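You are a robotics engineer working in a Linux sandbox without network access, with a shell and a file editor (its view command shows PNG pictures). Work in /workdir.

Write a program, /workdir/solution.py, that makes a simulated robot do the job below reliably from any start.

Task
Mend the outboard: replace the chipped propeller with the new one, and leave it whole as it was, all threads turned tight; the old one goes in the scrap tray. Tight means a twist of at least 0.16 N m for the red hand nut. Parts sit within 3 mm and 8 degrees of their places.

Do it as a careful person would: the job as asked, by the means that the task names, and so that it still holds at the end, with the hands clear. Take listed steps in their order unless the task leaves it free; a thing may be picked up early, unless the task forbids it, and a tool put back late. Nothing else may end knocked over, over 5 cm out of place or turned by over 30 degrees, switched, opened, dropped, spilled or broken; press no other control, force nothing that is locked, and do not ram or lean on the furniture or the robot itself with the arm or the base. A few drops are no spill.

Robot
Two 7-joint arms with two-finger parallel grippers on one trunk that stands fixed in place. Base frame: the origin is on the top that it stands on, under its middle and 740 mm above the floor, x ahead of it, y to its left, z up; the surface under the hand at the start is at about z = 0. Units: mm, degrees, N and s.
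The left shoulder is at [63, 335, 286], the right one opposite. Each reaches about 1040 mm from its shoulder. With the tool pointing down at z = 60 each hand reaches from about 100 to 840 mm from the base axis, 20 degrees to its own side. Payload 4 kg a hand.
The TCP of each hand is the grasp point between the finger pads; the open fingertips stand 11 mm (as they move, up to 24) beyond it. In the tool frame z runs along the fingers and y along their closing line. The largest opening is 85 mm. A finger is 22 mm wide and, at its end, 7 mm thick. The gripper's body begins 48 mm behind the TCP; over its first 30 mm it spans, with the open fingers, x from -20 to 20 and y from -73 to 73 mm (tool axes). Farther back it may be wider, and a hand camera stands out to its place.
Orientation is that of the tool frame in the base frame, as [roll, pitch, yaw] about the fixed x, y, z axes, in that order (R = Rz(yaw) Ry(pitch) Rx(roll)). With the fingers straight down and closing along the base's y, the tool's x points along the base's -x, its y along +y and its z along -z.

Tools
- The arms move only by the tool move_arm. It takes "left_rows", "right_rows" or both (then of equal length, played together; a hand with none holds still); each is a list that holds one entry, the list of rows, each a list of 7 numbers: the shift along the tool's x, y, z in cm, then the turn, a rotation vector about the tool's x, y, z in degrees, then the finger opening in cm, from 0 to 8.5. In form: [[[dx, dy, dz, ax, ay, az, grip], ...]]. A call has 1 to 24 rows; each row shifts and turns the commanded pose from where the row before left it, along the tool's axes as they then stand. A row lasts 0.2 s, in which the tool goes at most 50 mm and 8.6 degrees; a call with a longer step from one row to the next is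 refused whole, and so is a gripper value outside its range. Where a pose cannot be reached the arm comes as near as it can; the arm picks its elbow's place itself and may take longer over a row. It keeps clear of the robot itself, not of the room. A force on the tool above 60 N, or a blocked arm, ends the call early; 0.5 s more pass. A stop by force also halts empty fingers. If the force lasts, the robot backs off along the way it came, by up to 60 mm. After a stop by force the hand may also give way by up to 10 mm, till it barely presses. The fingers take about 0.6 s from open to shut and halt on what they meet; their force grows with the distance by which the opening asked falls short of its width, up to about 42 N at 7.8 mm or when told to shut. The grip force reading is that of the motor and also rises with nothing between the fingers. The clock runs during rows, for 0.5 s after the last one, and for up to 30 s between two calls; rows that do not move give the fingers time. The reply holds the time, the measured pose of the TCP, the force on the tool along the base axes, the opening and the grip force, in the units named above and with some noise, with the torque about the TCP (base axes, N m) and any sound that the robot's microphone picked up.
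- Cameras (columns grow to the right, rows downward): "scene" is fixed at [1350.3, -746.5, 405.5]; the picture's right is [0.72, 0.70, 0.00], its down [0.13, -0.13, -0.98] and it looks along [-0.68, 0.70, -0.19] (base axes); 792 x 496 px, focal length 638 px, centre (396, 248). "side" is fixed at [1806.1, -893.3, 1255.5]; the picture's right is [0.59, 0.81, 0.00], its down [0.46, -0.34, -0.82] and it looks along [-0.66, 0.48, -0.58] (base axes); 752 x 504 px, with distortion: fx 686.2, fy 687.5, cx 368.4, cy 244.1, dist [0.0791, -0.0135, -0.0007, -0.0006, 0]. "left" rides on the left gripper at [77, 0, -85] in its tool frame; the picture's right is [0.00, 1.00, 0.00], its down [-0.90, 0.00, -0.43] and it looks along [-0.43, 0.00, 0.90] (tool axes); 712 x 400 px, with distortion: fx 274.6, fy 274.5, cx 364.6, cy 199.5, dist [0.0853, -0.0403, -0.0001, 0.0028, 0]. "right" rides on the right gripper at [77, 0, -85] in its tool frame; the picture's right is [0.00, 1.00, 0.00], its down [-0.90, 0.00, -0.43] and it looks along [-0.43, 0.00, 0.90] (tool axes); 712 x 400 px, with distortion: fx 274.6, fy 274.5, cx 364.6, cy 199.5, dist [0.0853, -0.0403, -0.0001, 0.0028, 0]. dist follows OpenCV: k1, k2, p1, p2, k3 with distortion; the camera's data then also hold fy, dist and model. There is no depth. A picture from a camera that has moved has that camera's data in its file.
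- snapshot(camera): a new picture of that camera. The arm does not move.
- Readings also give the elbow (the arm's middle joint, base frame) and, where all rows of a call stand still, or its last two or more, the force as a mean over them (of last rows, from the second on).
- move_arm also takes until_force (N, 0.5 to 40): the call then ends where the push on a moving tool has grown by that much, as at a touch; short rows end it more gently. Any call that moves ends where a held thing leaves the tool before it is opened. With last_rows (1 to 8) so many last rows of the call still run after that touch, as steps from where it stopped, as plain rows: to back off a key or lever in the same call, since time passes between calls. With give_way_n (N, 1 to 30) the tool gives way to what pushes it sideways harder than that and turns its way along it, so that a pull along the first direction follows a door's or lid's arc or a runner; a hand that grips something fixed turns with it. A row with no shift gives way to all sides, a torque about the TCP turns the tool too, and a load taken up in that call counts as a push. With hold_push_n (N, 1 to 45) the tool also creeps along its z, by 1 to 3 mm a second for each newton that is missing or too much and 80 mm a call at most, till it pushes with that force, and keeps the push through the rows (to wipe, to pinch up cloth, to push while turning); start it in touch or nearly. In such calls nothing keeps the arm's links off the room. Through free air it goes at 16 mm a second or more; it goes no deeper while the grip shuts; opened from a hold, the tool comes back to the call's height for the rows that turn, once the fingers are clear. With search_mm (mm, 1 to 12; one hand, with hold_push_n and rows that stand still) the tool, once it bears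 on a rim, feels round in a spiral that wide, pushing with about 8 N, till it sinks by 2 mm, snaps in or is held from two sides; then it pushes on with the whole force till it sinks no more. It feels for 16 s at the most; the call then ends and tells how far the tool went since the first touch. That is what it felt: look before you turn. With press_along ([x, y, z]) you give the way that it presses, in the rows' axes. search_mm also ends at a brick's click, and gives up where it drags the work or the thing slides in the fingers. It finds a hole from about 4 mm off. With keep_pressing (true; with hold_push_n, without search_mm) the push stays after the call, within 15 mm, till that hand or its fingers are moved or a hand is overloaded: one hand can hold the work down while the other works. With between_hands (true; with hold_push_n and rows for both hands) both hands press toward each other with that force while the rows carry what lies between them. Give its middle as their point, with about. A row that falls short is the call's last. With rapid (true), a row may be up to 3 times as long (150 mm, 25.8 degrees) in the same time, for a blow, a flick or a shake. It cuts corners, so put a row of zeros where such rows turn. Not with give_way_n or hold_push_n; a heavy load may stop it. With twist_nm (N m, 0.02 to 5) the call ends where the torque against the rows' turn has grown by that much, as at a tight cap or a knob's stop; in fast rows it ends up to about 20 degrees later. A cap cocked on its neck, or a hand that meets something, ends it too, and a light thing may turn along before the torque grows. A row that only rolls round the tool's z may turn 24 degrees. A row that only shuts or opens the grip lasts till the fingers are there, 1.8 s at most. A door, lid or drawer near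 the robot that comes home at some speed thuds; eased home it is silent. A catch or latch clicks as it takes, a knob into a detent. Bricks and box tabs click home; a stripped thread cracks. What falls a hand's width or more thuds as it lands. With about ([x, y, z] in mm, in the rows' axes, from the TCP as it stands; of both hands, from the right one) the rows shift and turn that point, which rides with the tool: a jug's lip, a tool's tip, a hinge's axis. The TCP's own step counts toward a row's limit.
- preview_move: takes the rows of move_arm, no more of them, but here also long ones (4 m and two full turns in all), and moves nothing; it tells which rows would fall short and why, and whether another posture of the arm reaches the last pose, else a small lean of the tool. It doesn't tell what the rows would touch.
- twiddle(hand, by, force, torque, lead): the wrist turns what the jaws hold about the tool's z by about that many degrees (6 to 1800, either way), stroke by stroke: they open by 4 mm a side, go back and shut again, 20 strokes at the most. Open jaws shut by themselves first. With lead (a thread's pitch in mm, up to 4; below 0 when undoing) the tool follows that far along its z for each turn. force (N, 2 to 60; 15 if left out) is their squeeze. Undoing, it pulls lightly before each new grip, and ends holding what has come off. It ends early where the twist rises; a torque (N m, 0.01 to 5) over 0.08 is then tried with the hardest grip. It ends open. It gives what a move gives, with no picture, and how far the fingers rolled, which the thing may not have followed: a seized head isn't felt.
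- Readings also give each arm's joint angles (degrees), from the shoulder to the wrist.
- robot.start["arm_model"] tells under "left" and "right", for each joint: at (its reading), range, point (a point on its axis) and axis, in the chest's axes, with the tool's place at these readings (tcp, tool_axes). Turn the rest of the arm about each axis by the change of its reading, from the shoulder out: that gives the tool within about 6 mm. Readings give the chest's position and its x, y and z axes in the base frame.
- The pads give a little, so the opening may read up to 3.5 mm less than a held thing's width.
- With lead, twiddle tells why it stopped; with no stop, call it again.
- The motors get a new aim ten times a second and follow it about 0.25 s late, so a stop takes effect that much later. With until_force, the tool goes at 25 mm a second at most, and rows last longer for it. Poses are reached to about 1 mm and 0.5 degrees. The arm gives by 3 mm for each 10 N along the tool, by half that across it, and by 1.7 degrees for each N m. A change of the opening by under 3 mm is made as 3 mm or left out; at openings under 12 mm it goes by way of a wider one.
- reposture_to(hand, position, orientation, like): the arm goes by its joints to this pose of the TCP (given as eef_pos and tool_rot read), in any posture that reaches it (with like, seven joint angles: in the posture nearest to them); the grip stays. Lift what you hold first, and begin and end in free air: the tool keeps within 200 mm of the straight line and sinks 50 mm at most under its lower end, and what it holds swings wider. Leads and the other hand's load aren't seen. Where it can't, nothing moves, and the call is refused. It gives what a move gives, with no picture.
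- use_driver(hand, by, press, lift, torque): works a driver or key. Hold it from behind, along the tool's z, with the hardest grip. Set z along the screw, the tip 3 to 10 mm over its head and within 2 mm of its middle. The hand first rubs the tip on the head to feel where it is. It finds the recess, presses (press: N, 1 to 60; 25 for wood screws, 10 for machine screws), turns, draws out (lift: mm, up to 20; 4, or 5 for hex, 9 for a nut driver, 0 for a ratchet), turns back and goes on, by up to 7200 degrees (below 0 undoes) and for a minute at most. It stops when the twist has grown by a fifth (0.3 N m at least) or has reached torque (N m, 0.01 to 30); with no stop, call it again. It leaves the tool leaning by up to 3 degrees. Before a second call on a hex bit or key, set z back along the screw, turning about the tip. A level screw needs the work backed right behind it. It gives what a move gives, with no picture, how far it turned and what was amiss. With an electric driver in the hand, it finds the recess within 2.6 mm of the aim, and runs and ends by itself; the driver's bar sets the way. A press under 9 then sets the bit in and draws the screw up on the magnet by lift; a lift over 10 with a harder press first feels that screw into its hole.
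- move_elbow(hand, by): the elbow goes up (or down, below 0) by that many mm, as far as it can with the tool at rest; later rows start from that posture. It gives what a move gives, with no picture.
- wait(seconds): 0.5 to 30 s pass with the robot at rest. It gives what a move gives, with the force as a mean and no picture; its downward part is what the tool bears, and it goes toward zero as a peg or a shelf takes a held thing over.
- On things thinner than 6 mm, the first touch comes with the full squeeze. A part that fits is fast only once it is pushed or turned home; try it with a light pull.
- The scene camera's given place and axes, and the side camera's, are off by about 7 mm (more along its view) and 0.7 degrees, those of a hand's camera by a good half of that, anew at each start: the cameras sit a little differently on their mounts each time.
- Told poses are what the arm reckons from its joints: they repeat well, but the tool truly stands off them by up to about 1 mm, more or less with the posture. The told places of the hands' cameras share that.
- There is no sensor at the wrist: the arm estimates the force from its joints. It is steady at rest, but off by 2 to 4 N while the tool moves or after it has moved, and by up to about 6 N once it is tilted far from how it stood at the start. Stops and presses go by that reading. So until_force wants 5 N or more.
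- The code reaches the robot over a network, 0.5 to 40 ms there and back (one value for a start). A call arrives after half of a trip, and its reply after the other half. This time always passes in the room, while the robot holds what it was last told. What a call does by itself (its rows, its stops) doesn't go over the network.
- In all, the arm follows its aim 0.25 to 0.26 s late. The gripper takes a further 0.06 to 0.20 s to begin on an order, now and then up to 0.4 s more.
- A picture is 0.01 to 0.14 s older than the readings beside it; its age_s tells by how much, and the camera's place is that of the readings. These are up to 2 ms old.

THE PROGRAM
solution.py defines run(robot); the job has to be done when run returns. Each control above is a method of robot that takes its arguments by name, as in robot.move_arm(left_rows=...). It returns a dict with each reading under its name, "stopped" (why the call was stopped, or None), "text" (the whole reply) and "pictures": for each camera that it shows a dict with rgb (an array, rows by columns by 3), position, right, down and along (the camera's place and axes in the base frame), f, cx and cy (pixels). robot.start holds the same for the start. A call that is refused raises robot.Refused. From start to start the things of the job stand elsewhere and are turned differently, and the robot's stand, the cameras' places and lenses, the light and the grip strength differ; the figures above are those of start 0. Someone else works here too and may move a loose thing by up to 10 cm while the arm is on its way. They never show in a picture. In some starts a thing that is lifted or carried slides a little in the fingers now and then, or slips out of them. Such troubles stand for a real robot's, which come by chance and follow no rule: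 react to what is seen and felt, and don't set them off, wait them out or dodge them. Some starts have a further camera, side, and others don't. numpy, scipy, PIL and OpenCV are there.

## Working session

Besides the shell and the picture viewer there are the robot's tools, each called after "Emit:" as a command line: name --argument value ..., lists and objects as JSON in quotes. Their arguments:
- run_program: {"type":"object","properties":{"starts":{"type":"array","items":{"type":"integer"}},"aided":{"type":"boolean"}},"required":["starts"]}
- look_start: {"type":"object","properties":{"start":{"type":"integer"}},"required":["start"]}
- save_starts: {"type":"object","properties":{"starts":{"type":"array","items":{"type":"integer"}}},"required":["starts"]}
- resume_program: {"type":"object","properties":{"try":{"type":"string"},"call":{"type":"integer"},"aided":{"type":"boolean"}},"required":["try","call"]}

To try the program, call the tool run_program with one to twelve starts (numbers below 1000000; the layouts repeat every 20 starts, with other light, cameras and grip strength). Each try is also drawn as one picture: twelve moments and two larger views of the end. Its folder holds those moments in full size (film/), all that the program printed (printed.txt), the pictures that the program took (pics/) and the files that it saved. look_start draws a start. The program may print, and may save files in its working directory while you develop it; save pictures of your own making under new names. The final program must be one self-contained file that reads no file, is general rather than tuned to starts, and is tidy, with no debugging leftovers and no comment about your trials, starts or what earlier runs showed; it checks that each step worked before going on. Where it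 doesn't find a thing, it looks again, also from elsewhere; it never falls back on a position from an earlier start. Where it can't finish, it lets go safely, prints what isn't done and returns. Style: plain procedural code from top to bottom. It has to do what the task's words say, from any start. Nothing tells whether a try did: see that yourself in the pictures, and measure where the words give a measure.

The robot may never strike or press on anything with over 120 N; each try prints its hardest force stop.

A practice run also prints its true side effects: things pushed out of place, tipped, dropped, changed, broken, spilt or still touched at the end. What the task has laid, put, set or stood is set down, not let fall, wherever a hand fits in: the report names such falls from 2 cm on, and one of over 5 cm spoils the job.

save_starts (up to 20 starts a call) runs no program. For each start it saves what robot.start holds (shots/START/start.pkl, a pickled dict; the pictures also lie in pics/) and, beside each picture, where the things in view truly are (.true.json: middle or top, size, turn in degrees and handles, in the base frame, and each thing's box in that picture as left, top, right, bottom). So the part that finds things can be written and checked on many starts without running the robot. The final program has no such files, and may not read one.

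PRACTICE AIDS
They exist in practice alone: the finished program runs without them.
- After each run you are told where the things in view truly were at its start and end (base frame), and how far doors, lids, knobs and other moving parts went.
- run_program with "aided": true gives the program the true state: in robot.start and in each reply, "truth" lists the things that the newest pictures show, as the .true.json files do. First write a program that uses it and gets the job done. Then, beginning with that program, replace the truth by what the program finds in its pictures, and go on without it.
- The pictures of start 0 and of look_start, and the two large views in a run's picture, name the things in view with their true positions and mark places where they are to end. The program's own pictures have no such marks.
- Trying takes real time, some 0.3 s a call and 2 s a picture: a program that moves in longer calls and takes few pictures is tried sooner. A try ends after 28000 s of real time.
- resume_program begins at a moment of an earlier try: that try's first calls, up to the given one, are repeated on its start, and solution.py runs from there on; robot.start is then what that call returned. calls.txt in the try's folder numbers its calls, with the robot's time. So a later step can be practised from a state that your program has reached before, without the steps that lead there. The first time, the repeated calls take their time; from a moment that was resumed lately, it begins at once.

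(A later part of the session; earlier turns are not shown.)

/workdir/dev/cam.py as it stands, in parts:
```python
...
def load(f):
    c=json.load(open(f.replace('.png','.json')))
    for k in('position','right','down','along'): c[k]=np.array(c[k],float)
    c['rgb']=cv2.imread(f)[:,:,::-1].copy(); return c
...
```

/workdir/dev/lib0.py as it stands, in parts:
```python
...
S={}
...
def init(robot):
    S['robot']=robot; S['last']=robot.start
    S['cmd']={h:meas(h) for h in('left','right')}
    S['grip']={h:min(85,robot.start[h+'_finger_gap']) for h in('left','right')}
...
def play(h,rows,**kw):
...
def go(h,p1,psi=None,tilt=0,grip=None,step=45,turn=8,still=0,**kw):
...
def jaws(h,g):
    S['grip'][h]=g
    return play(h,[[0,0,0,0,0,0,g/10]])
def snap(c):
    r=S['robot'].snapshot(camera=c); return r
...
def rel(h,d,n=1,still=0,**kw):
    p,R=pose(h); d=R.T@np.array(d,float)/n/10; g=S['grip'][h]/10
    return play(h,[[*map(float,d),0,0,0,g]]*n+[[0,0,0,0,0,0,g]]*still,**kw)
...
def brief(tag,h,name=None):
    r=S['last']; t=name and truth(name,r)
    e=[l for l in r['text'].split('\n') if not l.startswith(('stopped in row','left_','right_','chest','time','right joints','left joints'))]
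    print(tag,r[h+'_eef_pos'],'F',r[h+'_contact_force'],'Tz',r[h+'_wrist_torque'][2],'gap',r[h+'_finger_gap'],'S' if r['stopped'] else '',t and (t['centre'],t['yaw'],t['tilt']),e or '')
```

Emit:
resume_program --try "011_start0" --call 58 --aided true

```text
start 0: the program ran to its end; ended at 229 s after 56 calls; force stops 0; side effects: none; picture: runs/012_start0/film.png
truly, at the start (base frame, mm): new propeller middle [406.0, -156.0, 26.0], turned 26.0 degrees; brass spacer middle [550.0, 30.0, 176.0], turned 0.0 degrees; zinc anode ring middle [550.0, 30.0, 188.0], turned 0.0 degrees; red hand nut middle [550.0, 30.0, 201.0], turned 0.0 degrees; black cone cap middle [550.0, 30.0, 225.0], turned 0.0 degrees; chipped propeller middle [554.0, 16.0, 144.0], turned 0.0 degrees; scrap tray top [825.0, -54.0, 4.0], turned -31.0 degrees; gear oil bottle middle [370.0, 410.0, 96.0], turned 0.0 degrees
truly, at the end (base frame, mm): new propeller middle [406.0, -156.0, 26.0], turned 26.0 degrees; brass spacer middle [550.0, 30.0, 176.0], turned 0.0 degrees; zinc anode ring middle [550.0, 30.0, 188.0], turned 0.0 degrees; red hand nut middle [550.0, 30.0, 201.0], turned 0.0 degrees; black cone cap middle [783.0, 18.0, 18.0], turned -104.0 degrees; chipped propeller middle [554.0, 16.0, 144.0], turned 0.0 degrees; scrap tray top [825.0, -54.0, 4.0], turned -31.0 degrees; gear oil bottle middle [370.0, 410.0, 96.0], turned 0.0 degrees; scrap tray middle [825.0, -54.0, 15.0], turned -31.0 degrees; marine grease tub middle [250.0, 390.0, 40.0], turned 0.0 degrees
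ap 27.9 S ([554.0, 30.0, 236.0], 2.0, 2) 
  STOP stopped in row 3 (right hand): it sank and bears again, or is held from two sides; the commanded pose is now the measured one
      search [547.6, 27.5, 236.0] F [0.1, 1.3, 1.5] Tz -0.12 gap 27.9 S ([550.0, 31.0, 226.0], 2.0, 2) ['the right tool went since the first touch: [-3.2, 0.5, -9.9]']
5.800000000000011
black cone cap off (4, 0) top [554.3, 29.5, 253.1] F [0.9, 0.4, 0.3] Tz -0.18 gap 27.9  ([557.0, 33.0, 243.0], 2.0, 3) 
      end [554.2, 29.7, 246.0] F [0.3, 0.2, 1.3] Tz -0.09 gap 27.9 S ([557.0, 33.0, 236.0], 2.0, 3) 
      search [551.4, 30.4, 245.8] F [0.2, -1.0, 6.7] Tz 0.0 gap 27.9  ([554.0, 33.0, 236.0], 1.0, 3) ['the right tool went since the first touch: [-3.0, 0.6, 0.0]']
17.099999999999994
seat [550.6, 29.8, 245.8] F [-0.5, 1.1, 1.6] Tz 0.05 gap 27.9 S ([554.0, 33.0, 236.0], 2.0, 2) 
push [550.7, 29.8, 245.8] F [-0.5, 1.1, 3.9] Tz 0.04 gap 27.9  ([554.0, 33.0, 236.0], 2.0, 2) 
push [550.6, 29.8, 245.8] F [0.2, 1.6, 5.9] Tz 0.04 gap 27.9  ([554.0, 33.0, 236.0], 2.0, 2) 
push [550.8, 29.9, 245.8] F [-1.3, 0.4, 9.1] Tz 0.05 gap 27.9  ([554.0, 33.0, 236.0], 2.0, 2) 
push [550.9, 29.9, 245.8] F [-1.0, 0.8, 11.4] Tz 0.06 gap 27.9  ([554.0, 33.0, 236.0], 2.0, 2) 
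push [551.0, 30.1, 245.8] F [-1.4, 0.4, 14.1] Tz 0.07 gap 27.9  ([554.0, 33.0, 236.0], 2.0, 2) 
push [551.2, 30.3, 245.6] F [-1.9, -0.1, 16.5] Tz 0.07 gap 27.9  ([554.0, 33.0, 236.0], 3.0, 2) 
push [551.8, 30.7, 245.4] F [-1.7, 0.1, 18.6] Tz 0.06 gap 27.9  ([555.0, 34.0, 236.0], 3.0, 3) 
push [552.1, 31.1, 244.8] F [0.4, 2.1, 19.8] Tz 0.04 gap 27.9  ([556.0, 35.0, 236.0], 3.0, 7) 
relax [551.6, 30.9, 244.8] F [2.3, 3.2, 6.9] Tz 0.03 gap 27.9  ([556.0, 35.0, 236.0], 3.0, 7) 
top [549.8, 30.0, 249.6] F [0.6, 1.4, 0.4] Tz -0.05 gap 0.0  ([783.0, 18.0, 18.0], -104.0, 90) 
push [549.9, 30.1, 247.9] F [1.0, 1.1, 0.7] Tz -0.01 gap 0.0  ([783.0, 18.0, 18.0], -104.0, 90) 
push [549.9, 29.8, 245.2] F [0.9, 1.0, 0.4] Tz -0.02 gap 0.0  ([783.0, 18.0, 18.0], -104.0, 90) 
push [549.7, 29.7, 244.8] F [2.5, 2.1, 3.0] Tz -0.05 gap 0.0  ([783.0, 18.0, 18.0], -104.0, 90) 
push [549.7, 29.7, 244.8] F [0.1, 0.4, 7.3] Tz -0.05 gap 0.0  ([783.0, 18.0, 18.0], -104.0, 90) 
push [549.7, 29.7, 244.8] F [-0.6, -0.1, 9.8] Tz -0.02 gap 0.0  ([783.0, 18.0, 18.0], -104.0, 90) 
push [549.7, 29.6, 244.7] F [-1.5, -0.9, 13.7] Tz -0.04 gap 0.0  ([783.0, 18.0, 18.0], -104.0, 90) 
end [549.1, 29.6, 290.1] F [1.0, 1.3, 0.2] Tz -0.06 gap 0.0  ([783.0, 18.0, 18.0], -104.0, 90)
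```

```bash
cd /workdir; d=$(ls -d runs/* | tail -1); cat $d/printed.txt | cut -c1-230 | head -30
```

```text
shut t 126.3 [545.5, -151.8, 25.2] [-179.9, -0.1, 43.5] F [0.7, 1.3, 0.2] T [-0.16, 0.1, -0.03] gap 27.9 41.5 j [25, 47, 8, 92, -9, 42, 31] 
black cone cap off (0, 0) top [550.2, 29.9, 252.6] F [0.5, 0.8, 0.3] Tz 0.06 gap 27.9  ([553.0, 33.0, 243.0], 0.0, 0) 
      end [550.3, 29.7, 246.2] F [-0.1, 0.8, 1.0] Tz -0.02 gap 27.9 S ([553.0, 32.0, 236.0], 0.0, 0) 
  STOP stopped in row 3 (right hand): it sank and bears again, or is held from two sides; the commanded pose is now the measured one
      search [546.8, 27.7, 236.1] F [0.9, -0.3, 1.1] Tz -0.14 gap 27.9 S ([550.0, 30.0, 226.0], 0.0, 1) ['the right tool went since the first touch: [-3.5, -2.0, -10.2]']
6.599999999999994
black cone cap off (1, 0) top [550.2, 30.1, 253.2] F [-0.2, 0.3, 0.4] Tz -0.11 gap 27.9  ([553.0, 33.0, 243.0], 2.0, 0) 
      end [550.5, 30.4, 246.1] F [0.0, 0.7, 1.9] Tz -0.07 gap 27.9 S ([553.0, 33.0, 236.0], 2.0, 0) 
  STOP stopped in row 3 (right hand): it sank and bears again, or is held from two sides; the commanded pose is now the measured one
      search [546.8, 27.7, 236.0] F [1.2, -0.1, 0.9] Tz 0.0 gap 27.9 S ([550.0, 31.0, 226.0], 2.0, 1) ['the right tool went since the first touch: [-3.5, -2.8, -10.1]']
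6.400000000000006
black cone cap off (0, 1.5) top [549.9, 30.6, 253.3] F [0.3, 0.9, 0.1] Tz -0.17 gap 27.9  ([553.0, 34.0, 244.0], 2.0, 1) 
      end [550.7, 31.6, 245.9] F [-0.1, 1.1, 0.3] Tz -0.09 gap 27.9 S ([554.0, 34.0, 236.0], 2.0, 1) 
  STOP stopped in row 3 (right hand): it sank and bears again, or is held from two sides; the commanded pose is now the measured one
      search [546.8, 27.7, 236.3] F [0.4, 0.4, 0.9] Tz -0.07 gap 27.9 S ([550.0, 31.0, 226.0], 2.0, 2) ['the right tool went since the first touch: [-3.4, -3.3, -9.9]']
8.700000000000017
black cone cap off (-2.5, 0) top [547.7, 30.1, 253.1] F [1.1, 1.0, -0.6] Tz -0.01 gap 27.9  ([550.0, 33.0, 243.0], 2.0, 3) 
      end [547.7, 30.0, 245.7] F [0.8, 1.4, 0.1] Tz -0.01 gap 27.9 S ([551.0, 33.0, 236.0], 2.0, 3) 
  STOP stopped in row 3 (right hand): it sank and bears again, or is held from two sides; the commanded pose is now the measured one
      search [547.0, 27.5, 236.0] F [0.3, 0.3, 1.4] Tz -0.04 gap 27.9 S ([550.0, 31.0, 226.0], 2.0, 2) ['the right tool went since the first touch: [-0.7, -2.4, -9.9]']
4.100000000000023
black cone cap off (0, -2.5) top [550.5, 27.0, 253.7] F [0.0, 1.3, -0.1] Tz -0.15 gap 27.9  ([553.0, 30.0, 244.0], 2.0, 2) 
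      end [550.7, 26.7, 246.1] F [0.1, 1.1, 0.5] Tz -0.05 gap 27.9 S ([554.0, 30.0, 236.0], 2.0, 2) 
  STOP stopped in row 3 (right hand): it sank and bears again, or is held from two sides; the commanded pose is now the measured one
      search [547.6, 27.5, 236.0] F [0.1, 1.3, 1.5] Tz -0.12 gap 27.9 S ([550.0, 31.0, 226.0], 2.0, 2) ['the right tool went since the first touch: [-3.2, 0.5, -9.9]']
5.800000000000011
black cone cap off (4, 0) top [554.3, 29.5, 253.1] F [0.9, 0.4, 0.3] Tz -0.18 gap 27.9  ([557.0, 33.0, 243.0], 2.0, 3) 
      end [554.2, 29.7, 246.0] F [0.3, 0.2, 1.3] Tz -0.09 gap 27.9 S ([557.0, 33.0, 236.0], 2.0, 3) 
      search [551.4, 30.4, 245.8] F [0.2, -1.0, 6.7] Tz 0.0 gap 27.9  ([554.0, 33.0, 236.0], 1.0, 3) ['the right tool went since the first touch: [-3.0, 0.6, 0.0]']
17.099999999999994
```

```bash
cd /workdir; sed -n 59,72p runs/012_start0/calls.txt | tr '\n' ';';  cat dev/lib0.py > solution.py; cat >> solution.py <<'E'
def run(robot):
    init(robot)
    h='right'; sh=np.array([550,30.]); psi=45; name='black cone cap'
    S['grip'][h]=0; brief('start',h,name); snap(h)
    for i in range(9):
        rel(h,[0,0,-2],1,2); brief('push',h,name)
        if 'click' in S['last']['text']: break
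    rel(h,[0,0,2*i],2,2); brief('relax',h,name); snap(h)
    rel(h,[0,0,4],2,2); brief('pull',h,name)
    rel(h,[0,0,-4],2,2); brief('relax',h,name)
    jaws(h,55); go(h,[*sh,270],step=20); jaws(h,0); go(h,[*sh,250],step=4,until_force=5); brief('top',h,name)
    r=play(h,[[0,0,0,0,0,0,0]]*8,hold_push_n=40); brief('hold',h,name)
    rel(h,[0,0,0],1,2); brief('after',h,name)
    rel(h,[0,0,30],3,2); brief('after',h,name)
E

```

```text
59 117.9 s move_arm;60 119.3 s move_arm;61 122.2 s move_arm;62 124.7 s move_arm;63 126.3 s move_arm;64 128.6 s move_arm;65 130.9 s move_arm;66 132.8 s move_arm;67 134.1 s move_arm;68 140.7 s move_arm;69 142.0 s move_arm;70 143.1 s move_arm;71 144.5 s move_arm;72 150.9 s move_arm;
```

Emit:
resume_program --try "012_start0" --call 68 --aided true

```text
start 0: the program ran to its end; ended at 164 s after 21 calls; force stops 0; side effects: prop cone is still touched; picture: runs/013_start0/film.png
truly, at the start (base frame, mm): new propeller middle [406.0, -156.0, 26.0], turned 26.0 degrees; brass spacer middle [550.0, 30.0, 176.0], turned 0.0 degrees; zinc anode ring middle [550.0, 30.0, 188.0], turned 0.0 degrees; red hand nut middle [550.0, 30.0, 201.0], turned 0.0 degrees; black cone cap middle [550.0, 30.0, 225.0], turned 0.0 degrees; chipped propeller middle [554.0, 16.0, 144.0], turned 0.0 degrees; scrap tray top [825.0, -54.0, 4.0], turned -31.0 degrees; gear oil bottle middle [370.0, 410.0, 96.0], turned 0.0 degrees
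truly, at the end (base frame, mm): new propeller middle [406.0, -156.0, 26.0], turned 26.0 degrees; brass spacer middle [550.0, 30.0, 176.0], turned 0.0 degrees; zinc anode ring middle [550.0, 30.0, 188.0], turned 0.0 degrees; red hand nut middle [550.0, 30.0, 201.0], turned 0.0 degrees; black cone cap middle [550.0, 30.0, 225.0], turned 1.0 degrees; chipped propeller middle [554.0, 16.0, 144.0], turned 0.0 degrees; scrap tray top [825.0, -54.0, 4.0], turned -31.0 degrees; gear oil bottle middle [370.0, 410.0, 96.0], turned 0.0 degrees; scrap tray middle [825.0, -54.0, 15.0], turned -31.0 degrees; marine grease tub middle [250.0, 390.0, 40.0], turned 0.0 degrees
start [546.8, 27.6, 236.1] F [0.9, -0.3, 1.1] Tz -0.14 gap 27.9 S ([550.0, 30.0, 226.0], 0.0, 1) ['the right tool went since the first touch: [-3.5, -2.0, -10.2]']
push [546.9, 27.6, 236.0] F [0.7, -0.3, 3.5] Tz -0.14 gap 27.9  ([550.0, 31.0, 226.0], 0.0, 1) 
push [547.1, 27.6, 235.9] F [0.0, -1.0, 6.2] Tz -0.14 gap 27.9  ([550.0, 31.0, 226.0], 0.0, 1) 
push [547.2, 27.6, 235.9] F [-0.9, -1.5, 9.0] Tz -0.14 gap 27.9  ([550.0, 30.0, 226.0], 0.0, 1) 
push [547.3, 27.6, 235.8] F [-1.7, -2.3, 11.9] Tz -0.14 gap 27.9  ([550.0, 30.0, 226.0], 0.0, 1) 
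push [547.3, 27.6, 235.8] F [-2.8, -2.8, 14.8] Tz -0.14 gap 27.9  ([550.0, 30.0, 226.0], 0.0, 1) 
push [547.3, 27.6, 235.7] F [-3.6, -3.4, 17.3] Tz -0.13 gap 27.9  ([550.0, 30.0, 226.0], 0.0, 1) 
push [547.3, 27.6, 235.6] F [-4.6, -3.9, 19.9] Tz -0.14 gap 27.9  ([550.0, 31.0, 226.0], 0.0, 1) 
push [547.1, 27.9, 235.3] F [-4.7, -4.1, 21.3] Tz -0.14 gap 27.9  ([550.0, 31.0, 226.0], 0.0, 1) 
push [546.9, 27.5, 234.0] F [-5.7, -5.4, 22.8] Tz -0.1 gap 27.9  ([550.0, 30.0, 225.0], 1.0, 0) ['heard: snap']
relax [547.1, 27.7, 234.0] F [0.9, 0.1, 0.8] Tz -0.12 gap 27.9  ([550.0, 30.0, 225.0], 1.0, 0) 
pull [547.2, 27.7, 234.0] F [1.8, 0.8, -9.0] Tz -0.13 gap 27.9  ([550.0, 30.0, 225.0], 1.0, 0) 
relax [547.2, 27.7, 234.0] F [0.1, -0.2, -0.9] Tz -0.14 gap 27.9  ([550.0, 30.0, 225.0], 1.0, 0) 
top [550.0, 30.0, 263.8] F [1.4, 1.0, 1.3] Tz -0.02 gap 0.0 S ([550.0, 30.0, 225.0], 1.0, 0) 
hold [549.6, 29.8, 263.6] F [-7.0, -5.5, 40.5] Tz -0.02 gap 0.0  ([550.0, 30.0, 225.0], 1.0, 0) 
after [549.7, 29.8, 263.6] F [-7.0, -5.4, 40.3] Tz -0.02 gap 0.0  ([550.0, 30.0, 225.0], 1.0, 0) 
after [549.6, 29.9, 263.8] F [1.7, 1.5, 0.4] Tz -0.05 gap 0.0  ([550.0, 30.0, 225.0], 1.0, 0)
```

```bash
cd /workdir; cat > dev/reach.py <<'E'
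import json,glob,pickle,math,numpy as np
SH={'L':np.array([60,330,286.]),'R':np.array([60,-330,286.])}
def ik(h,p,tilt=0):
    d=np.array(p,float)-SH[h]; r=math.hypot(*d[:2])-309.5*math.sin(math.radians(tilt)); z=d[2]+309.5*math.cos(math.radians(tilt))
    D=math.hypot(r,z); c=(D*D-420.8**2-314.4**2)/(2*420.8*314.4)
    if abs(c)>1: return (round(D),)
    q4=math.acos(c); q2=math.atan2(r,z)-math.atan2(314.4*math.sin(q4),420.8+314.4*c)
    return round(D),round(math.degrees(q4)),round(180-tilt-math.degrees(q2+q4))
for s in range(20):
    T={}
    for f in glob.glob(f'shots/{s}/pics/*true.json'):
        for t in json.load(open(f))['things']: T[t['name']]=t
    sh=T['red hand nut']['centre'][:2]; n=T['new propeller']['handles'][0][:2]; tr=T['scrap tray'].get('top',T['scrap tray'].get('centre'))[:2]
    print(s,sh,*[f"{h}: s295{ik(h,[*sh,295])} s180{ik(h,[*sh,180])[1:]} new{ik(h,[*n,62])[:2]} tray{[t for t in range(0,60,5) if ik(h,[*tr,75],t)[0]<715][:1]}" for h in 'LR'])
d=[pickle.load(open(f'shots/{s}/start.pkl','rb')) for s in range(20)]
from scipy.spatial.transform import Rotation as Rot
for s in (0,1,2,3,9,14):
  for h in('left','right'):
    c=d[s]['pictures'][h]; R=Rot.from_euler('xyz',d[s][h+'_tool_rot'],degrees=True).as_matrix()
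    print(s,h,(R.T@(c['position']-d[s][h+'_eef_pos'])).round(1),(R.T@c['along']).round(3),c['f'],c['cx'],c['cy'],c['rgb'].shape,c.get('dist'))
E
python3 dev/reach.py
```

```text
0 [550.0, 30.0] L: s295(657, 54, 88) s180(69, 69) new(588, 75) tray[30] R: s295(686, 42, 93) s180(59, 74) new(393, 117) tray[20]
1 [330.0, 150.0] L: s295(455, 105, 71) s180(119, 49) new(445, 107) tray[0] R: s295(636, 61, 85) s180(75, 66) new(859,) tray[0]
2 [600.0, -20.0] L: s295(718, 25, 102) s180(47, 80) new(569, 79) tray[40] R: s295(699, 36, 96) s180(55, 77) new(435, 109) tray[25]
3 [550.0, 30.0] L: s295(657, 54, 88) s180(69, 69) new(274, 139) tray[25] R: s295(686, 42, 93) s180(59, 74) new(465, 103) tray[30]
4 [230.0, 250.0] L: s295(370, 122, 74) s180(139, 47) new(317, 132) tray[0] R: s295(683, 44, 93) s180(60, 74) new(918,) tray[0]
5 [550.0, -70.0] L: s295(708, 31, 99) s180(51, 78) new(499, 96) tray[45] R: s295(640, 60, 85) s180(74, 67) new(406, 115) tray[25]
6 [600.0, -70.0] L: s295(744,) s180(35, 87) new(437, 109) tray[] R: s295(679, 46, 92) s180(62, 73) new(352, 125) tray[30]
7 [600.0, -20.0] L: s295(718, 25, 102) s180(47, 80) new(541, 86) tray[45] R: s295(699, 36, 96) s180(55, 77) new(445, 107) tray[30]
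8 [600.0, -20.0] L: s295(718, 25, 102) s180(47, 80) new(504, 95) tray[35] R: s295(699, 36, 96) s180(55, 77) new(394, 117) tray[15]
9 [330.0, 150.0] L: s295(455, 105, 71) s180(119, 49) new(386, 119) tray[0] R: s295(636, 61, 85) s180(75, 66) new(851,) tray[0]
10 [280.0, 100.0] L: s295(450, 106, 71) s180(120, 48) new(274, 139) tray[0] R: s295(579, 77, 78) s180(90, 59) new(693, 39) tray[0]
11 [600.0, -20.0] L: s295(718, 25, 102) s180(47, 80) new(370, 122) tray[] R: s295(699, 36, 96) s180(55, 77) new(399, 116) tray[40]
12 [600.0, 30.0] L: s295(695, 38, 95) s180(56, 76) new(237, 146) tray[40] R: s295(723, 21, 104) s180(45, 81) new(527, 90) tray[30]
13 [330.0, 250.0] L: s295(425, 111, 71) s180(126, 47) new(346, 126) tray[0] R: s295(715, 27, 101) s180(49, 80) new(853,) tray[0]
14 [330.0, 250.0] L: s295(425, 111, 71) s180(126, 47) new(315, 132) tray[0] R: s295(715, 27, 101) s180(49, 80) new(857,) tray[0]
15 [550.0, 30.0] L: s295(657, 54, 88) s180(69, 69) new(692, 40) tray[30] R: s295(686, 42, 93) s180(59, 74) new(484, 99) tray[25]
16 [550.0, -70.0] L: s295(708, 31, 99) s180(51, 78) new(483, 99) tray[30] R: s295(640, 60, 85) s180(74, 67) new(350, 125) tray[20]
17 [600.0, -70.0] L: s295(744,) s180(35, 87) new(480, 100) tray[45] R: s295(679, 46, 92) s180(62, 73) new(517, 92) tray[35]
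18 [330.0, 150.0] L: s295(455, 105, 71) s180(119, 49) new(332, 129) tray[0] R: s295(636, 61, 85) s180(75, 66) new(847,) tray[0]
19 [330.0, 250.0] L: s295(425, 111, 71) s180(126, 47) new(401, 116) tray[0] R: s295(715, 27, 101) s180(49, 80) new(909,) tray[0]
0 left [ 76.8   0.6 -84.6] [-0.43  -0.     0.903] 274.6 364.6 199.5 (400, 712, 3) [ 0.0853 -0.0403 -0.0001  0.0028  0.    ]
0 right [ 76.5   0.1 -83.8] [-0.429 -0.     0.903] 274.6 364.6 199.5 (400, 712, 3) [ 0.0853 -0.0403 -0.0001  0.0028  0.    ]
1 left [ 77.3  -0.5 -84.7] [-0.431 -0.001  0.902] 274.6 364.6 199.5 (400, 712, 3) [ 0.0853 -0.0403 -0.0001  0.0028  0.    ]
1 right [ 76.9   0.3 -83.6] [-0.432 -0.001  0.902] 274.6 364.6 199.5 (400, 712, 3) [ 0.0853 -0.0403 -0.0001  0.0028  0.    ]
2 left [ 76.6  -0.5 -84.5] [-0.431 -0.     0.902] 274.6 364.6 199.5 (400, 712, 3) [ 0.0853 -0.0403 -0.0001  0.0028  0.    ]
2 right [ 77.1  -0.1 -83.6] [-0.43   0.     0.903] 274.6 364.6 199.5 (400, 712, 3) [ 0.0853 -0.0403 -0.0001  0.0028  0.    ]
3 left [ 76.7   0.4 -84.8] [-0.429  0.     0.903] 274.6 364.6 199.5 (400, 712, 3) [ 0.0853 -0.0403 -0.0001  0.0028  0.    ]
3 right [ 76.5  -0.1 -83.7] [-0.43   0.     0.903] 274.6 364.6 199.5 (400, 712, 3) [ 0.0853 -0.0403 -0.0001  0.0028  0.    ]
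9 left [ 76.5  -0.1 -84.4] [-0.431  0.     0.903] 274.6 364.6 199.5 (400, 712, 3) [ 0.0853 -0.0403 -0.0001  0.0028  0.    ]
9 right [ 77.   -0.3 -83.9] [-0.43   0.     0.903] 274.6 364.6 199.5 (400, 712, 3) [ 0.0853 -0.0403 -0.0001  0.0028  0.    ]
14 left [ 76.3  -0.2 -84.4] [-0.429  0.001  0.903] 274.6 364.6 199.5 (400, 712, 3) [ 0.0853 -0.0403 -0.0001  0.0028  0.    ]
14 right [ 76.9  -0.2 -83.7] [-0.429  0.001  0.903] 274.6 364.6 199.5 (400, 712, 3) [ 0.0853 -0.0403 -0.0001  0.0028  0.    ]
```

```bash
cd /workdir; python3 -c "
from PIL import Image, ImageDraw
W=Image.new('RGB',(4*480,5*270))
for s in range(20):
    B=s in (1,4,9,10,13,14,18,19)
    im=Image.open(f'shots/{s}/pics/000_'+('left' if B else 'right')+'.png').resize((480,270),Image.LANCZOS)
    ImageDraw.Draw(im).text((3,3),str(s),fill=(255,255,0))
    W.paste(im,((s%4)*480,(s//4)*270))
W.save('dev/m.png')
"
```

```text
(no output)
```

View /workdir/dev/m.png

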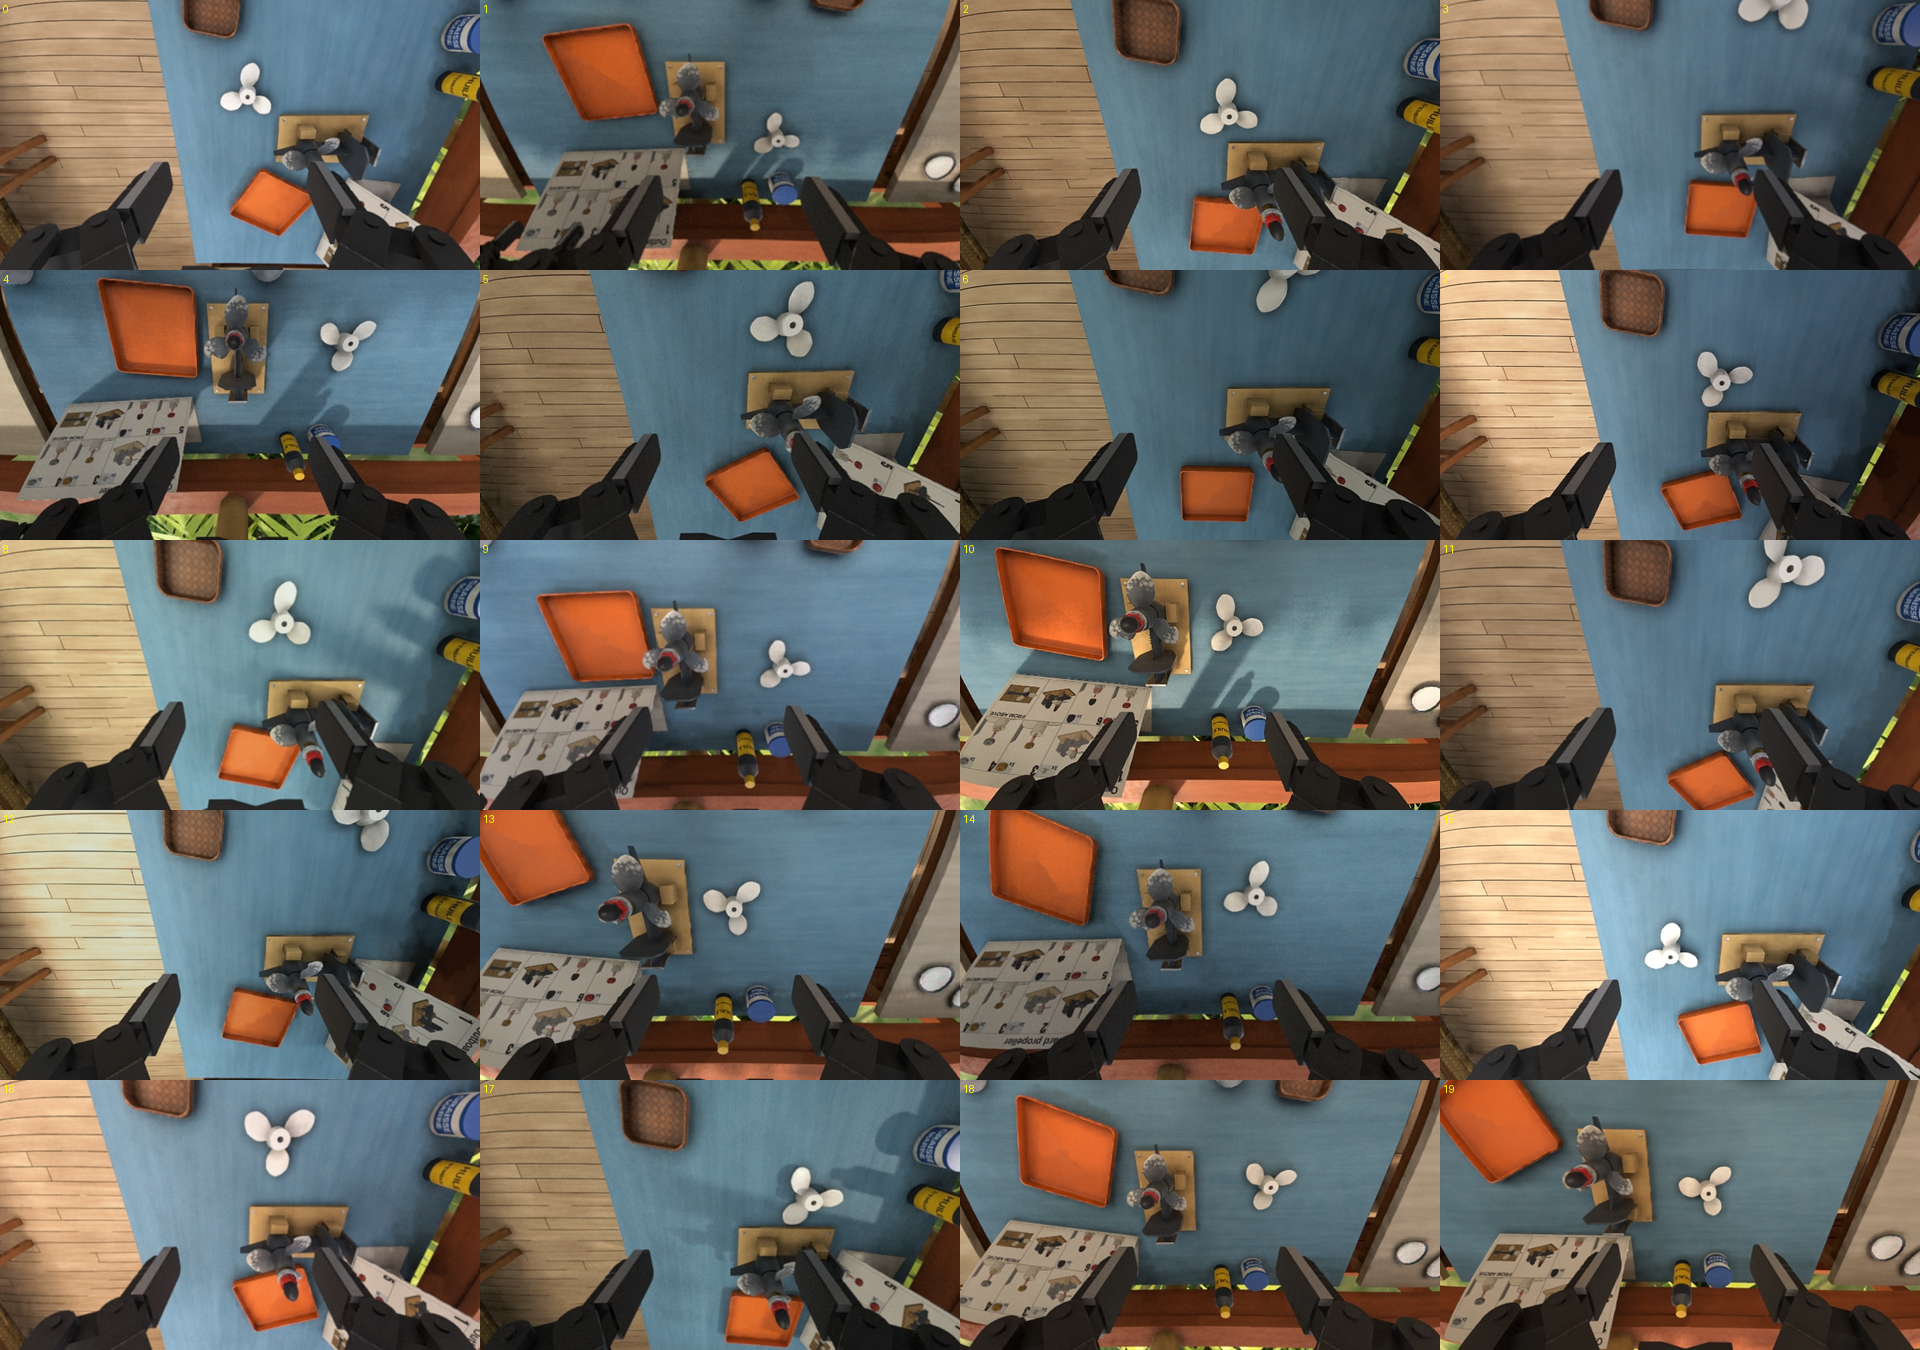

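```bash
cd /workdir; ls; ls dev runs; cat dev/lib0.py; cat dev/cam.py; cat dev/reach.py
```

```text
dev
pics
runs
shots
solution.py
start0
dev:
a.png
b.png
cam.py
lib0.py
m.png
mont.py
reach.py
scenes0.png
scenes1.png
summ.py

runs:
002_start0
003_start0
004_start0
005_start0
006_start0
007_start0
008_start0
009_start0
010_start0
011_start0
012_start0
013_start0
import math, time, pickle
import numpy as np, cv2
from scipy.spatial.transform import Rotation as Rot

def rot(rpy): return Rot.from_euler('xyz', rpy, degrees=True).as_matrix()
def Rz(a): return Rot.from_euler('z', a, degrees=True).as_matrix()
def down(psi, tilt=0.0):
    return Rz(psi) @ np.diag([1.,-1,-1]) @ Rot.from_euler('y', tilt, degrees=True).as_matrix()
S={}
SH={'left':np.array([60,330.]),'right':np.array([60,-330.])}
def wrap(a): return (a+180)%360-180
def azim(h,p): d=np.array(p[:2])-SH[h]; return math.degrees(math.atan2(d[1],d[0]))
def init(robot):
    S['robot']=robot; S['last']=robot.start
    S['cmd']={h:meas(h) for h in('left','right')}
    S['grip']={h:min(85,robot.start[h+'_finger_gap']) for h in('left','right')}
def pose(h): return S['cmd'][h]
def sync(h): S['cmd'][h]=meas(h)
def meas(h):
    r=S['last']; return np.array(r[h+'_eef_pos'],float), rot(r[h+'_tool_rot'])
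def heading(h):
    p,R=pose(h); psi=math.degrees(math.atan2(R[0,1],-R[1,1]))
    g=azim(h,p)+S['last'][h+'_joint angles'][6]*(1 if h=='right' else -1)
    return g+wrap(psi-g)
def show(tag,h,r=None):
    r=r or S['last']
    print(tag,'t',r['time_s'],r[h+'_eef_pos'],r[h+'_tool_rot'],'F',r[h+'_contact_force'],'T',r[h+'_wrist_torque'],'gap',r[h+'_finger_gap'],r[h+'_gripper_force'],'j',[round(x) for x in r[h+'_joint angles']],(r['stopped'] or '')[:70])
    e=[l for l in r['text'].split('\n') if not l.startswith(('stopped in row','left_','right_','chest','time','right joints','left joints'))]
    if e: print('     EXTRA',e)
def play(h,rows,**kw):
    for i in range(0,len(rows),24):
        S['last']=S['robot'].move_arm(**{h+'_rows':[rows[i:i+24]]},**kw)
        if S['last']['stopped']:
            if 'changed by as much' not in S['last']['stopped']: print('  STOP',S['last']['stopped'])
            sync(h); break
        p,R=pose(h)
        for r in rows[i:i+24]:
            p=p+R@np.array(r[:3])*10; R=R@Rot.from_rotvec(np.radians(r[3:6])).as_matrix()
        S['cmd'][h]=p,R
    return S['last']
def go(h,p1,psi=None,tilt=0,grip=None,step=45,turn=8,still=0,**kw):
    p,R=pose(h); p1=np.array(p1,float); psi0=heading(h)
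    if psi is None: psi=psi0
    if grip is not None: S['grip'][h]=grip
    e0=Rot.from_matrix(down(psi0).T@R).as_rotvec(); e1=np.radians([0,tilt,0])
    n=max(1,math.ceil(np.linalg.norm(p1-p)/step),math.ceil(math.hypot(psi-psi0,np.degrees(np.linalg.norm(e1-e0)))/turn))
    rows=[]
    for i in range(1,n+1):
        Rn=down(psi0+(psi-psi0)*i/n)@Rot.from_rotvec(e0+(e1-e0)*i/n).as_matrix()
        rows.append([float(x) for x in [*(R.T@(p1-p)/n/10),*np.degrees(Rot.from_matrix(R.T@Rn).as_rotvec()),S['grip'][h]/10]]); R=Rn
    return play(h,rows+[[0,0,0,0,0,0,S['grip'][h]/10]]*still,**kw)
def jaws(h,g):
    S['grip'][h]=g
    return play(h,[[0,0,0,0,0,0,g/10]])
def snap(c):
    r=S['robot'].snapshot(camera=c); return r
def truth(name,r=None):
    r=r or S['robot'].start
    for x in r['truth']:
        if x['name']==name: return x
def rel(h,d,n=1,still=0,**kw):
    p,R=pose(h); d=R.T@np.array(d,float)/n/10; g=S['grip'][h]/10
    return play(h,[[*map(float,d),0,0,0,g]]*n+[[0,0,0,0,0,0,g]]*still,**kw)
def tr(name,r=None):
    t=truth(name,r or S['last']); print('     TRUE',t and (name,t['centre'],t['yaw'],t['tilt']))

def tip(gap): return 11+math.sqrt(57.5**2-(37-(85-gap)/2)**2)-44
def tw(h,**kw):
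    S['last']=S['robot'].twiddle(hand=h,**kw); sync(h); S['grip'][h]=0 if S['last'][h+'_gripper_force']>10 else S['last'][h+'_finger_gap']; return S['last']

def brief(tag,h,name=None):
    r=S['last']; t=name and truth(name,r)
    e=[l for l in r['text'].split('\n') if not l.startswith(('stopped in row','left_','right_','chest','time','right joints','left joints'))]
    print(tag,r[h+'_eef_pos'],'F',r[h+'_contact_force'],'Tz',r[h+'_wrist_torque'][2],'gap',r[h+'_finger_gap'],'S' if r['stopped'] else '',t and (t['centre'],t['yaw'],t['tilt']),e or '')
import json, numpy as np, cv2
def load(f):
    c=json.load(open(f.replace('.png','.json')))
    for k in('position','right','down','along'): c[k]=np.array(c[k],float)
    c['rgb']=cv2.imread(f)[:,:,::-1].copy(); return c
def K(c): return np.array([[c['f'],0,c['cx']],[0,c.get('fy',c['f']),c['cy']],[0,0,1.]])
def D(c): return np.array(c.get('dist',np.zeros(5)),float)
def proj(c,P):
    P=np.atleast_2d(np.array(P,float)); M=np.array([c['right'],c['down'],c['along']])
    Q=(P-c['position'])@M.T
    return cv2.projectPoints(Q,np.zeros(3),np.zeros(3),K(c),D(c))[0][:,0]
def ray(c,uv):
    n=cv2.undistortPoints(np.atleast_2d(np.array(uv,float))[:,None],K(c),D(c))[:,0]
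    return np.c_[n,np.ones(len(n))]@np.array([c['right'],c['down'],c['along']])
def onz(c,uv,z):
    d=ray(c,uv); return c['position']+d*((z-c['position'][2])/d[:,2:3])
def ortho(c,xy,z,half,res):
    g=np.arange(-half,half,res)+res/2; X,Y=np.meshgrid(g,-g)
    uv=proj(c,np.c_[xy[0]+X.ravel(),xy[1]+Y.ravel(),np.full(X.size,z)]).reshape(*X.shape,2).astype(np.float32)
    return cv2.remap(c['rgb'],uv[...,0],uv[...,1],cv2.INTER_CUBIC)
import json,glob,pickle,math,numpy as np
SH={'L':np.array([60,330,286.]),'R':np.array([60,-330,286.])}
def ik(h,p,tilt=0):
    d=np.array(p,float)-SH[h]; r=math.hypot(*d[:2])-309.5*math.sin(math.radians(tilt)); z=d[2]+309.5*math.cos(math.radians(tilt))
    D=math.hypot(r,z); c=(D*D-420.8**2-314.4**2)/(2*420.8*314.4)
    if abs(c)>1: return (round(D),)
    q4=math.acos(c); q2=math.atan2(r,z)-math.atan2(314.4*math.sin(q4),420.8+314.4*c)
    return round(D),round(math.degrees(q4)),round(180-tilt-math.degrees(q2+q4))
for s in range(20):
    T={}
    for f in glob.glob(f'shots/{s}/pics/*true.json'):
        for t in json.load(open(f))['things']: T[t['name']]=t
    sh=T['red hand nut']['centre'][:2]; n=T['new propeller']['handles'][0][:2]; tr=T['scrap tray'].get('top',T['scrap tray'].get('centre'))[:2]
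    print(s,sh,*[f"{h}: s295{ik(h,[*sh,295])} s180{ik(h,[*sh,180])[1:]} new{ik(h,[*n,62])[:2]} tray{[t for t in range(0,60,5) if ik(h,[*tr,75],t)[0]<715][:1]}" for h in 'LR'])
d=[pickle.load(open(f'shots/{s}/start.pkl','rb')) for s in range(20)]
from scipy.spatial.transform import Rotation as Rot
for s in (0,1,2,3,9,14):
  for h in('left','right'):
    c=d[s]['pictures'][h]; R=Rot.from_euler('xyz',d[s][h+'_tool_rot'],degrees=True).as_matrix()
    print(s,h,(R.T@(c['position']-d[s][h+'_eef_pos'])).round(1),(R.T@c['along']).round(3),c['f'],c['cx'],c['cy'],c['rgb'].shape,c.get('dist'))
```

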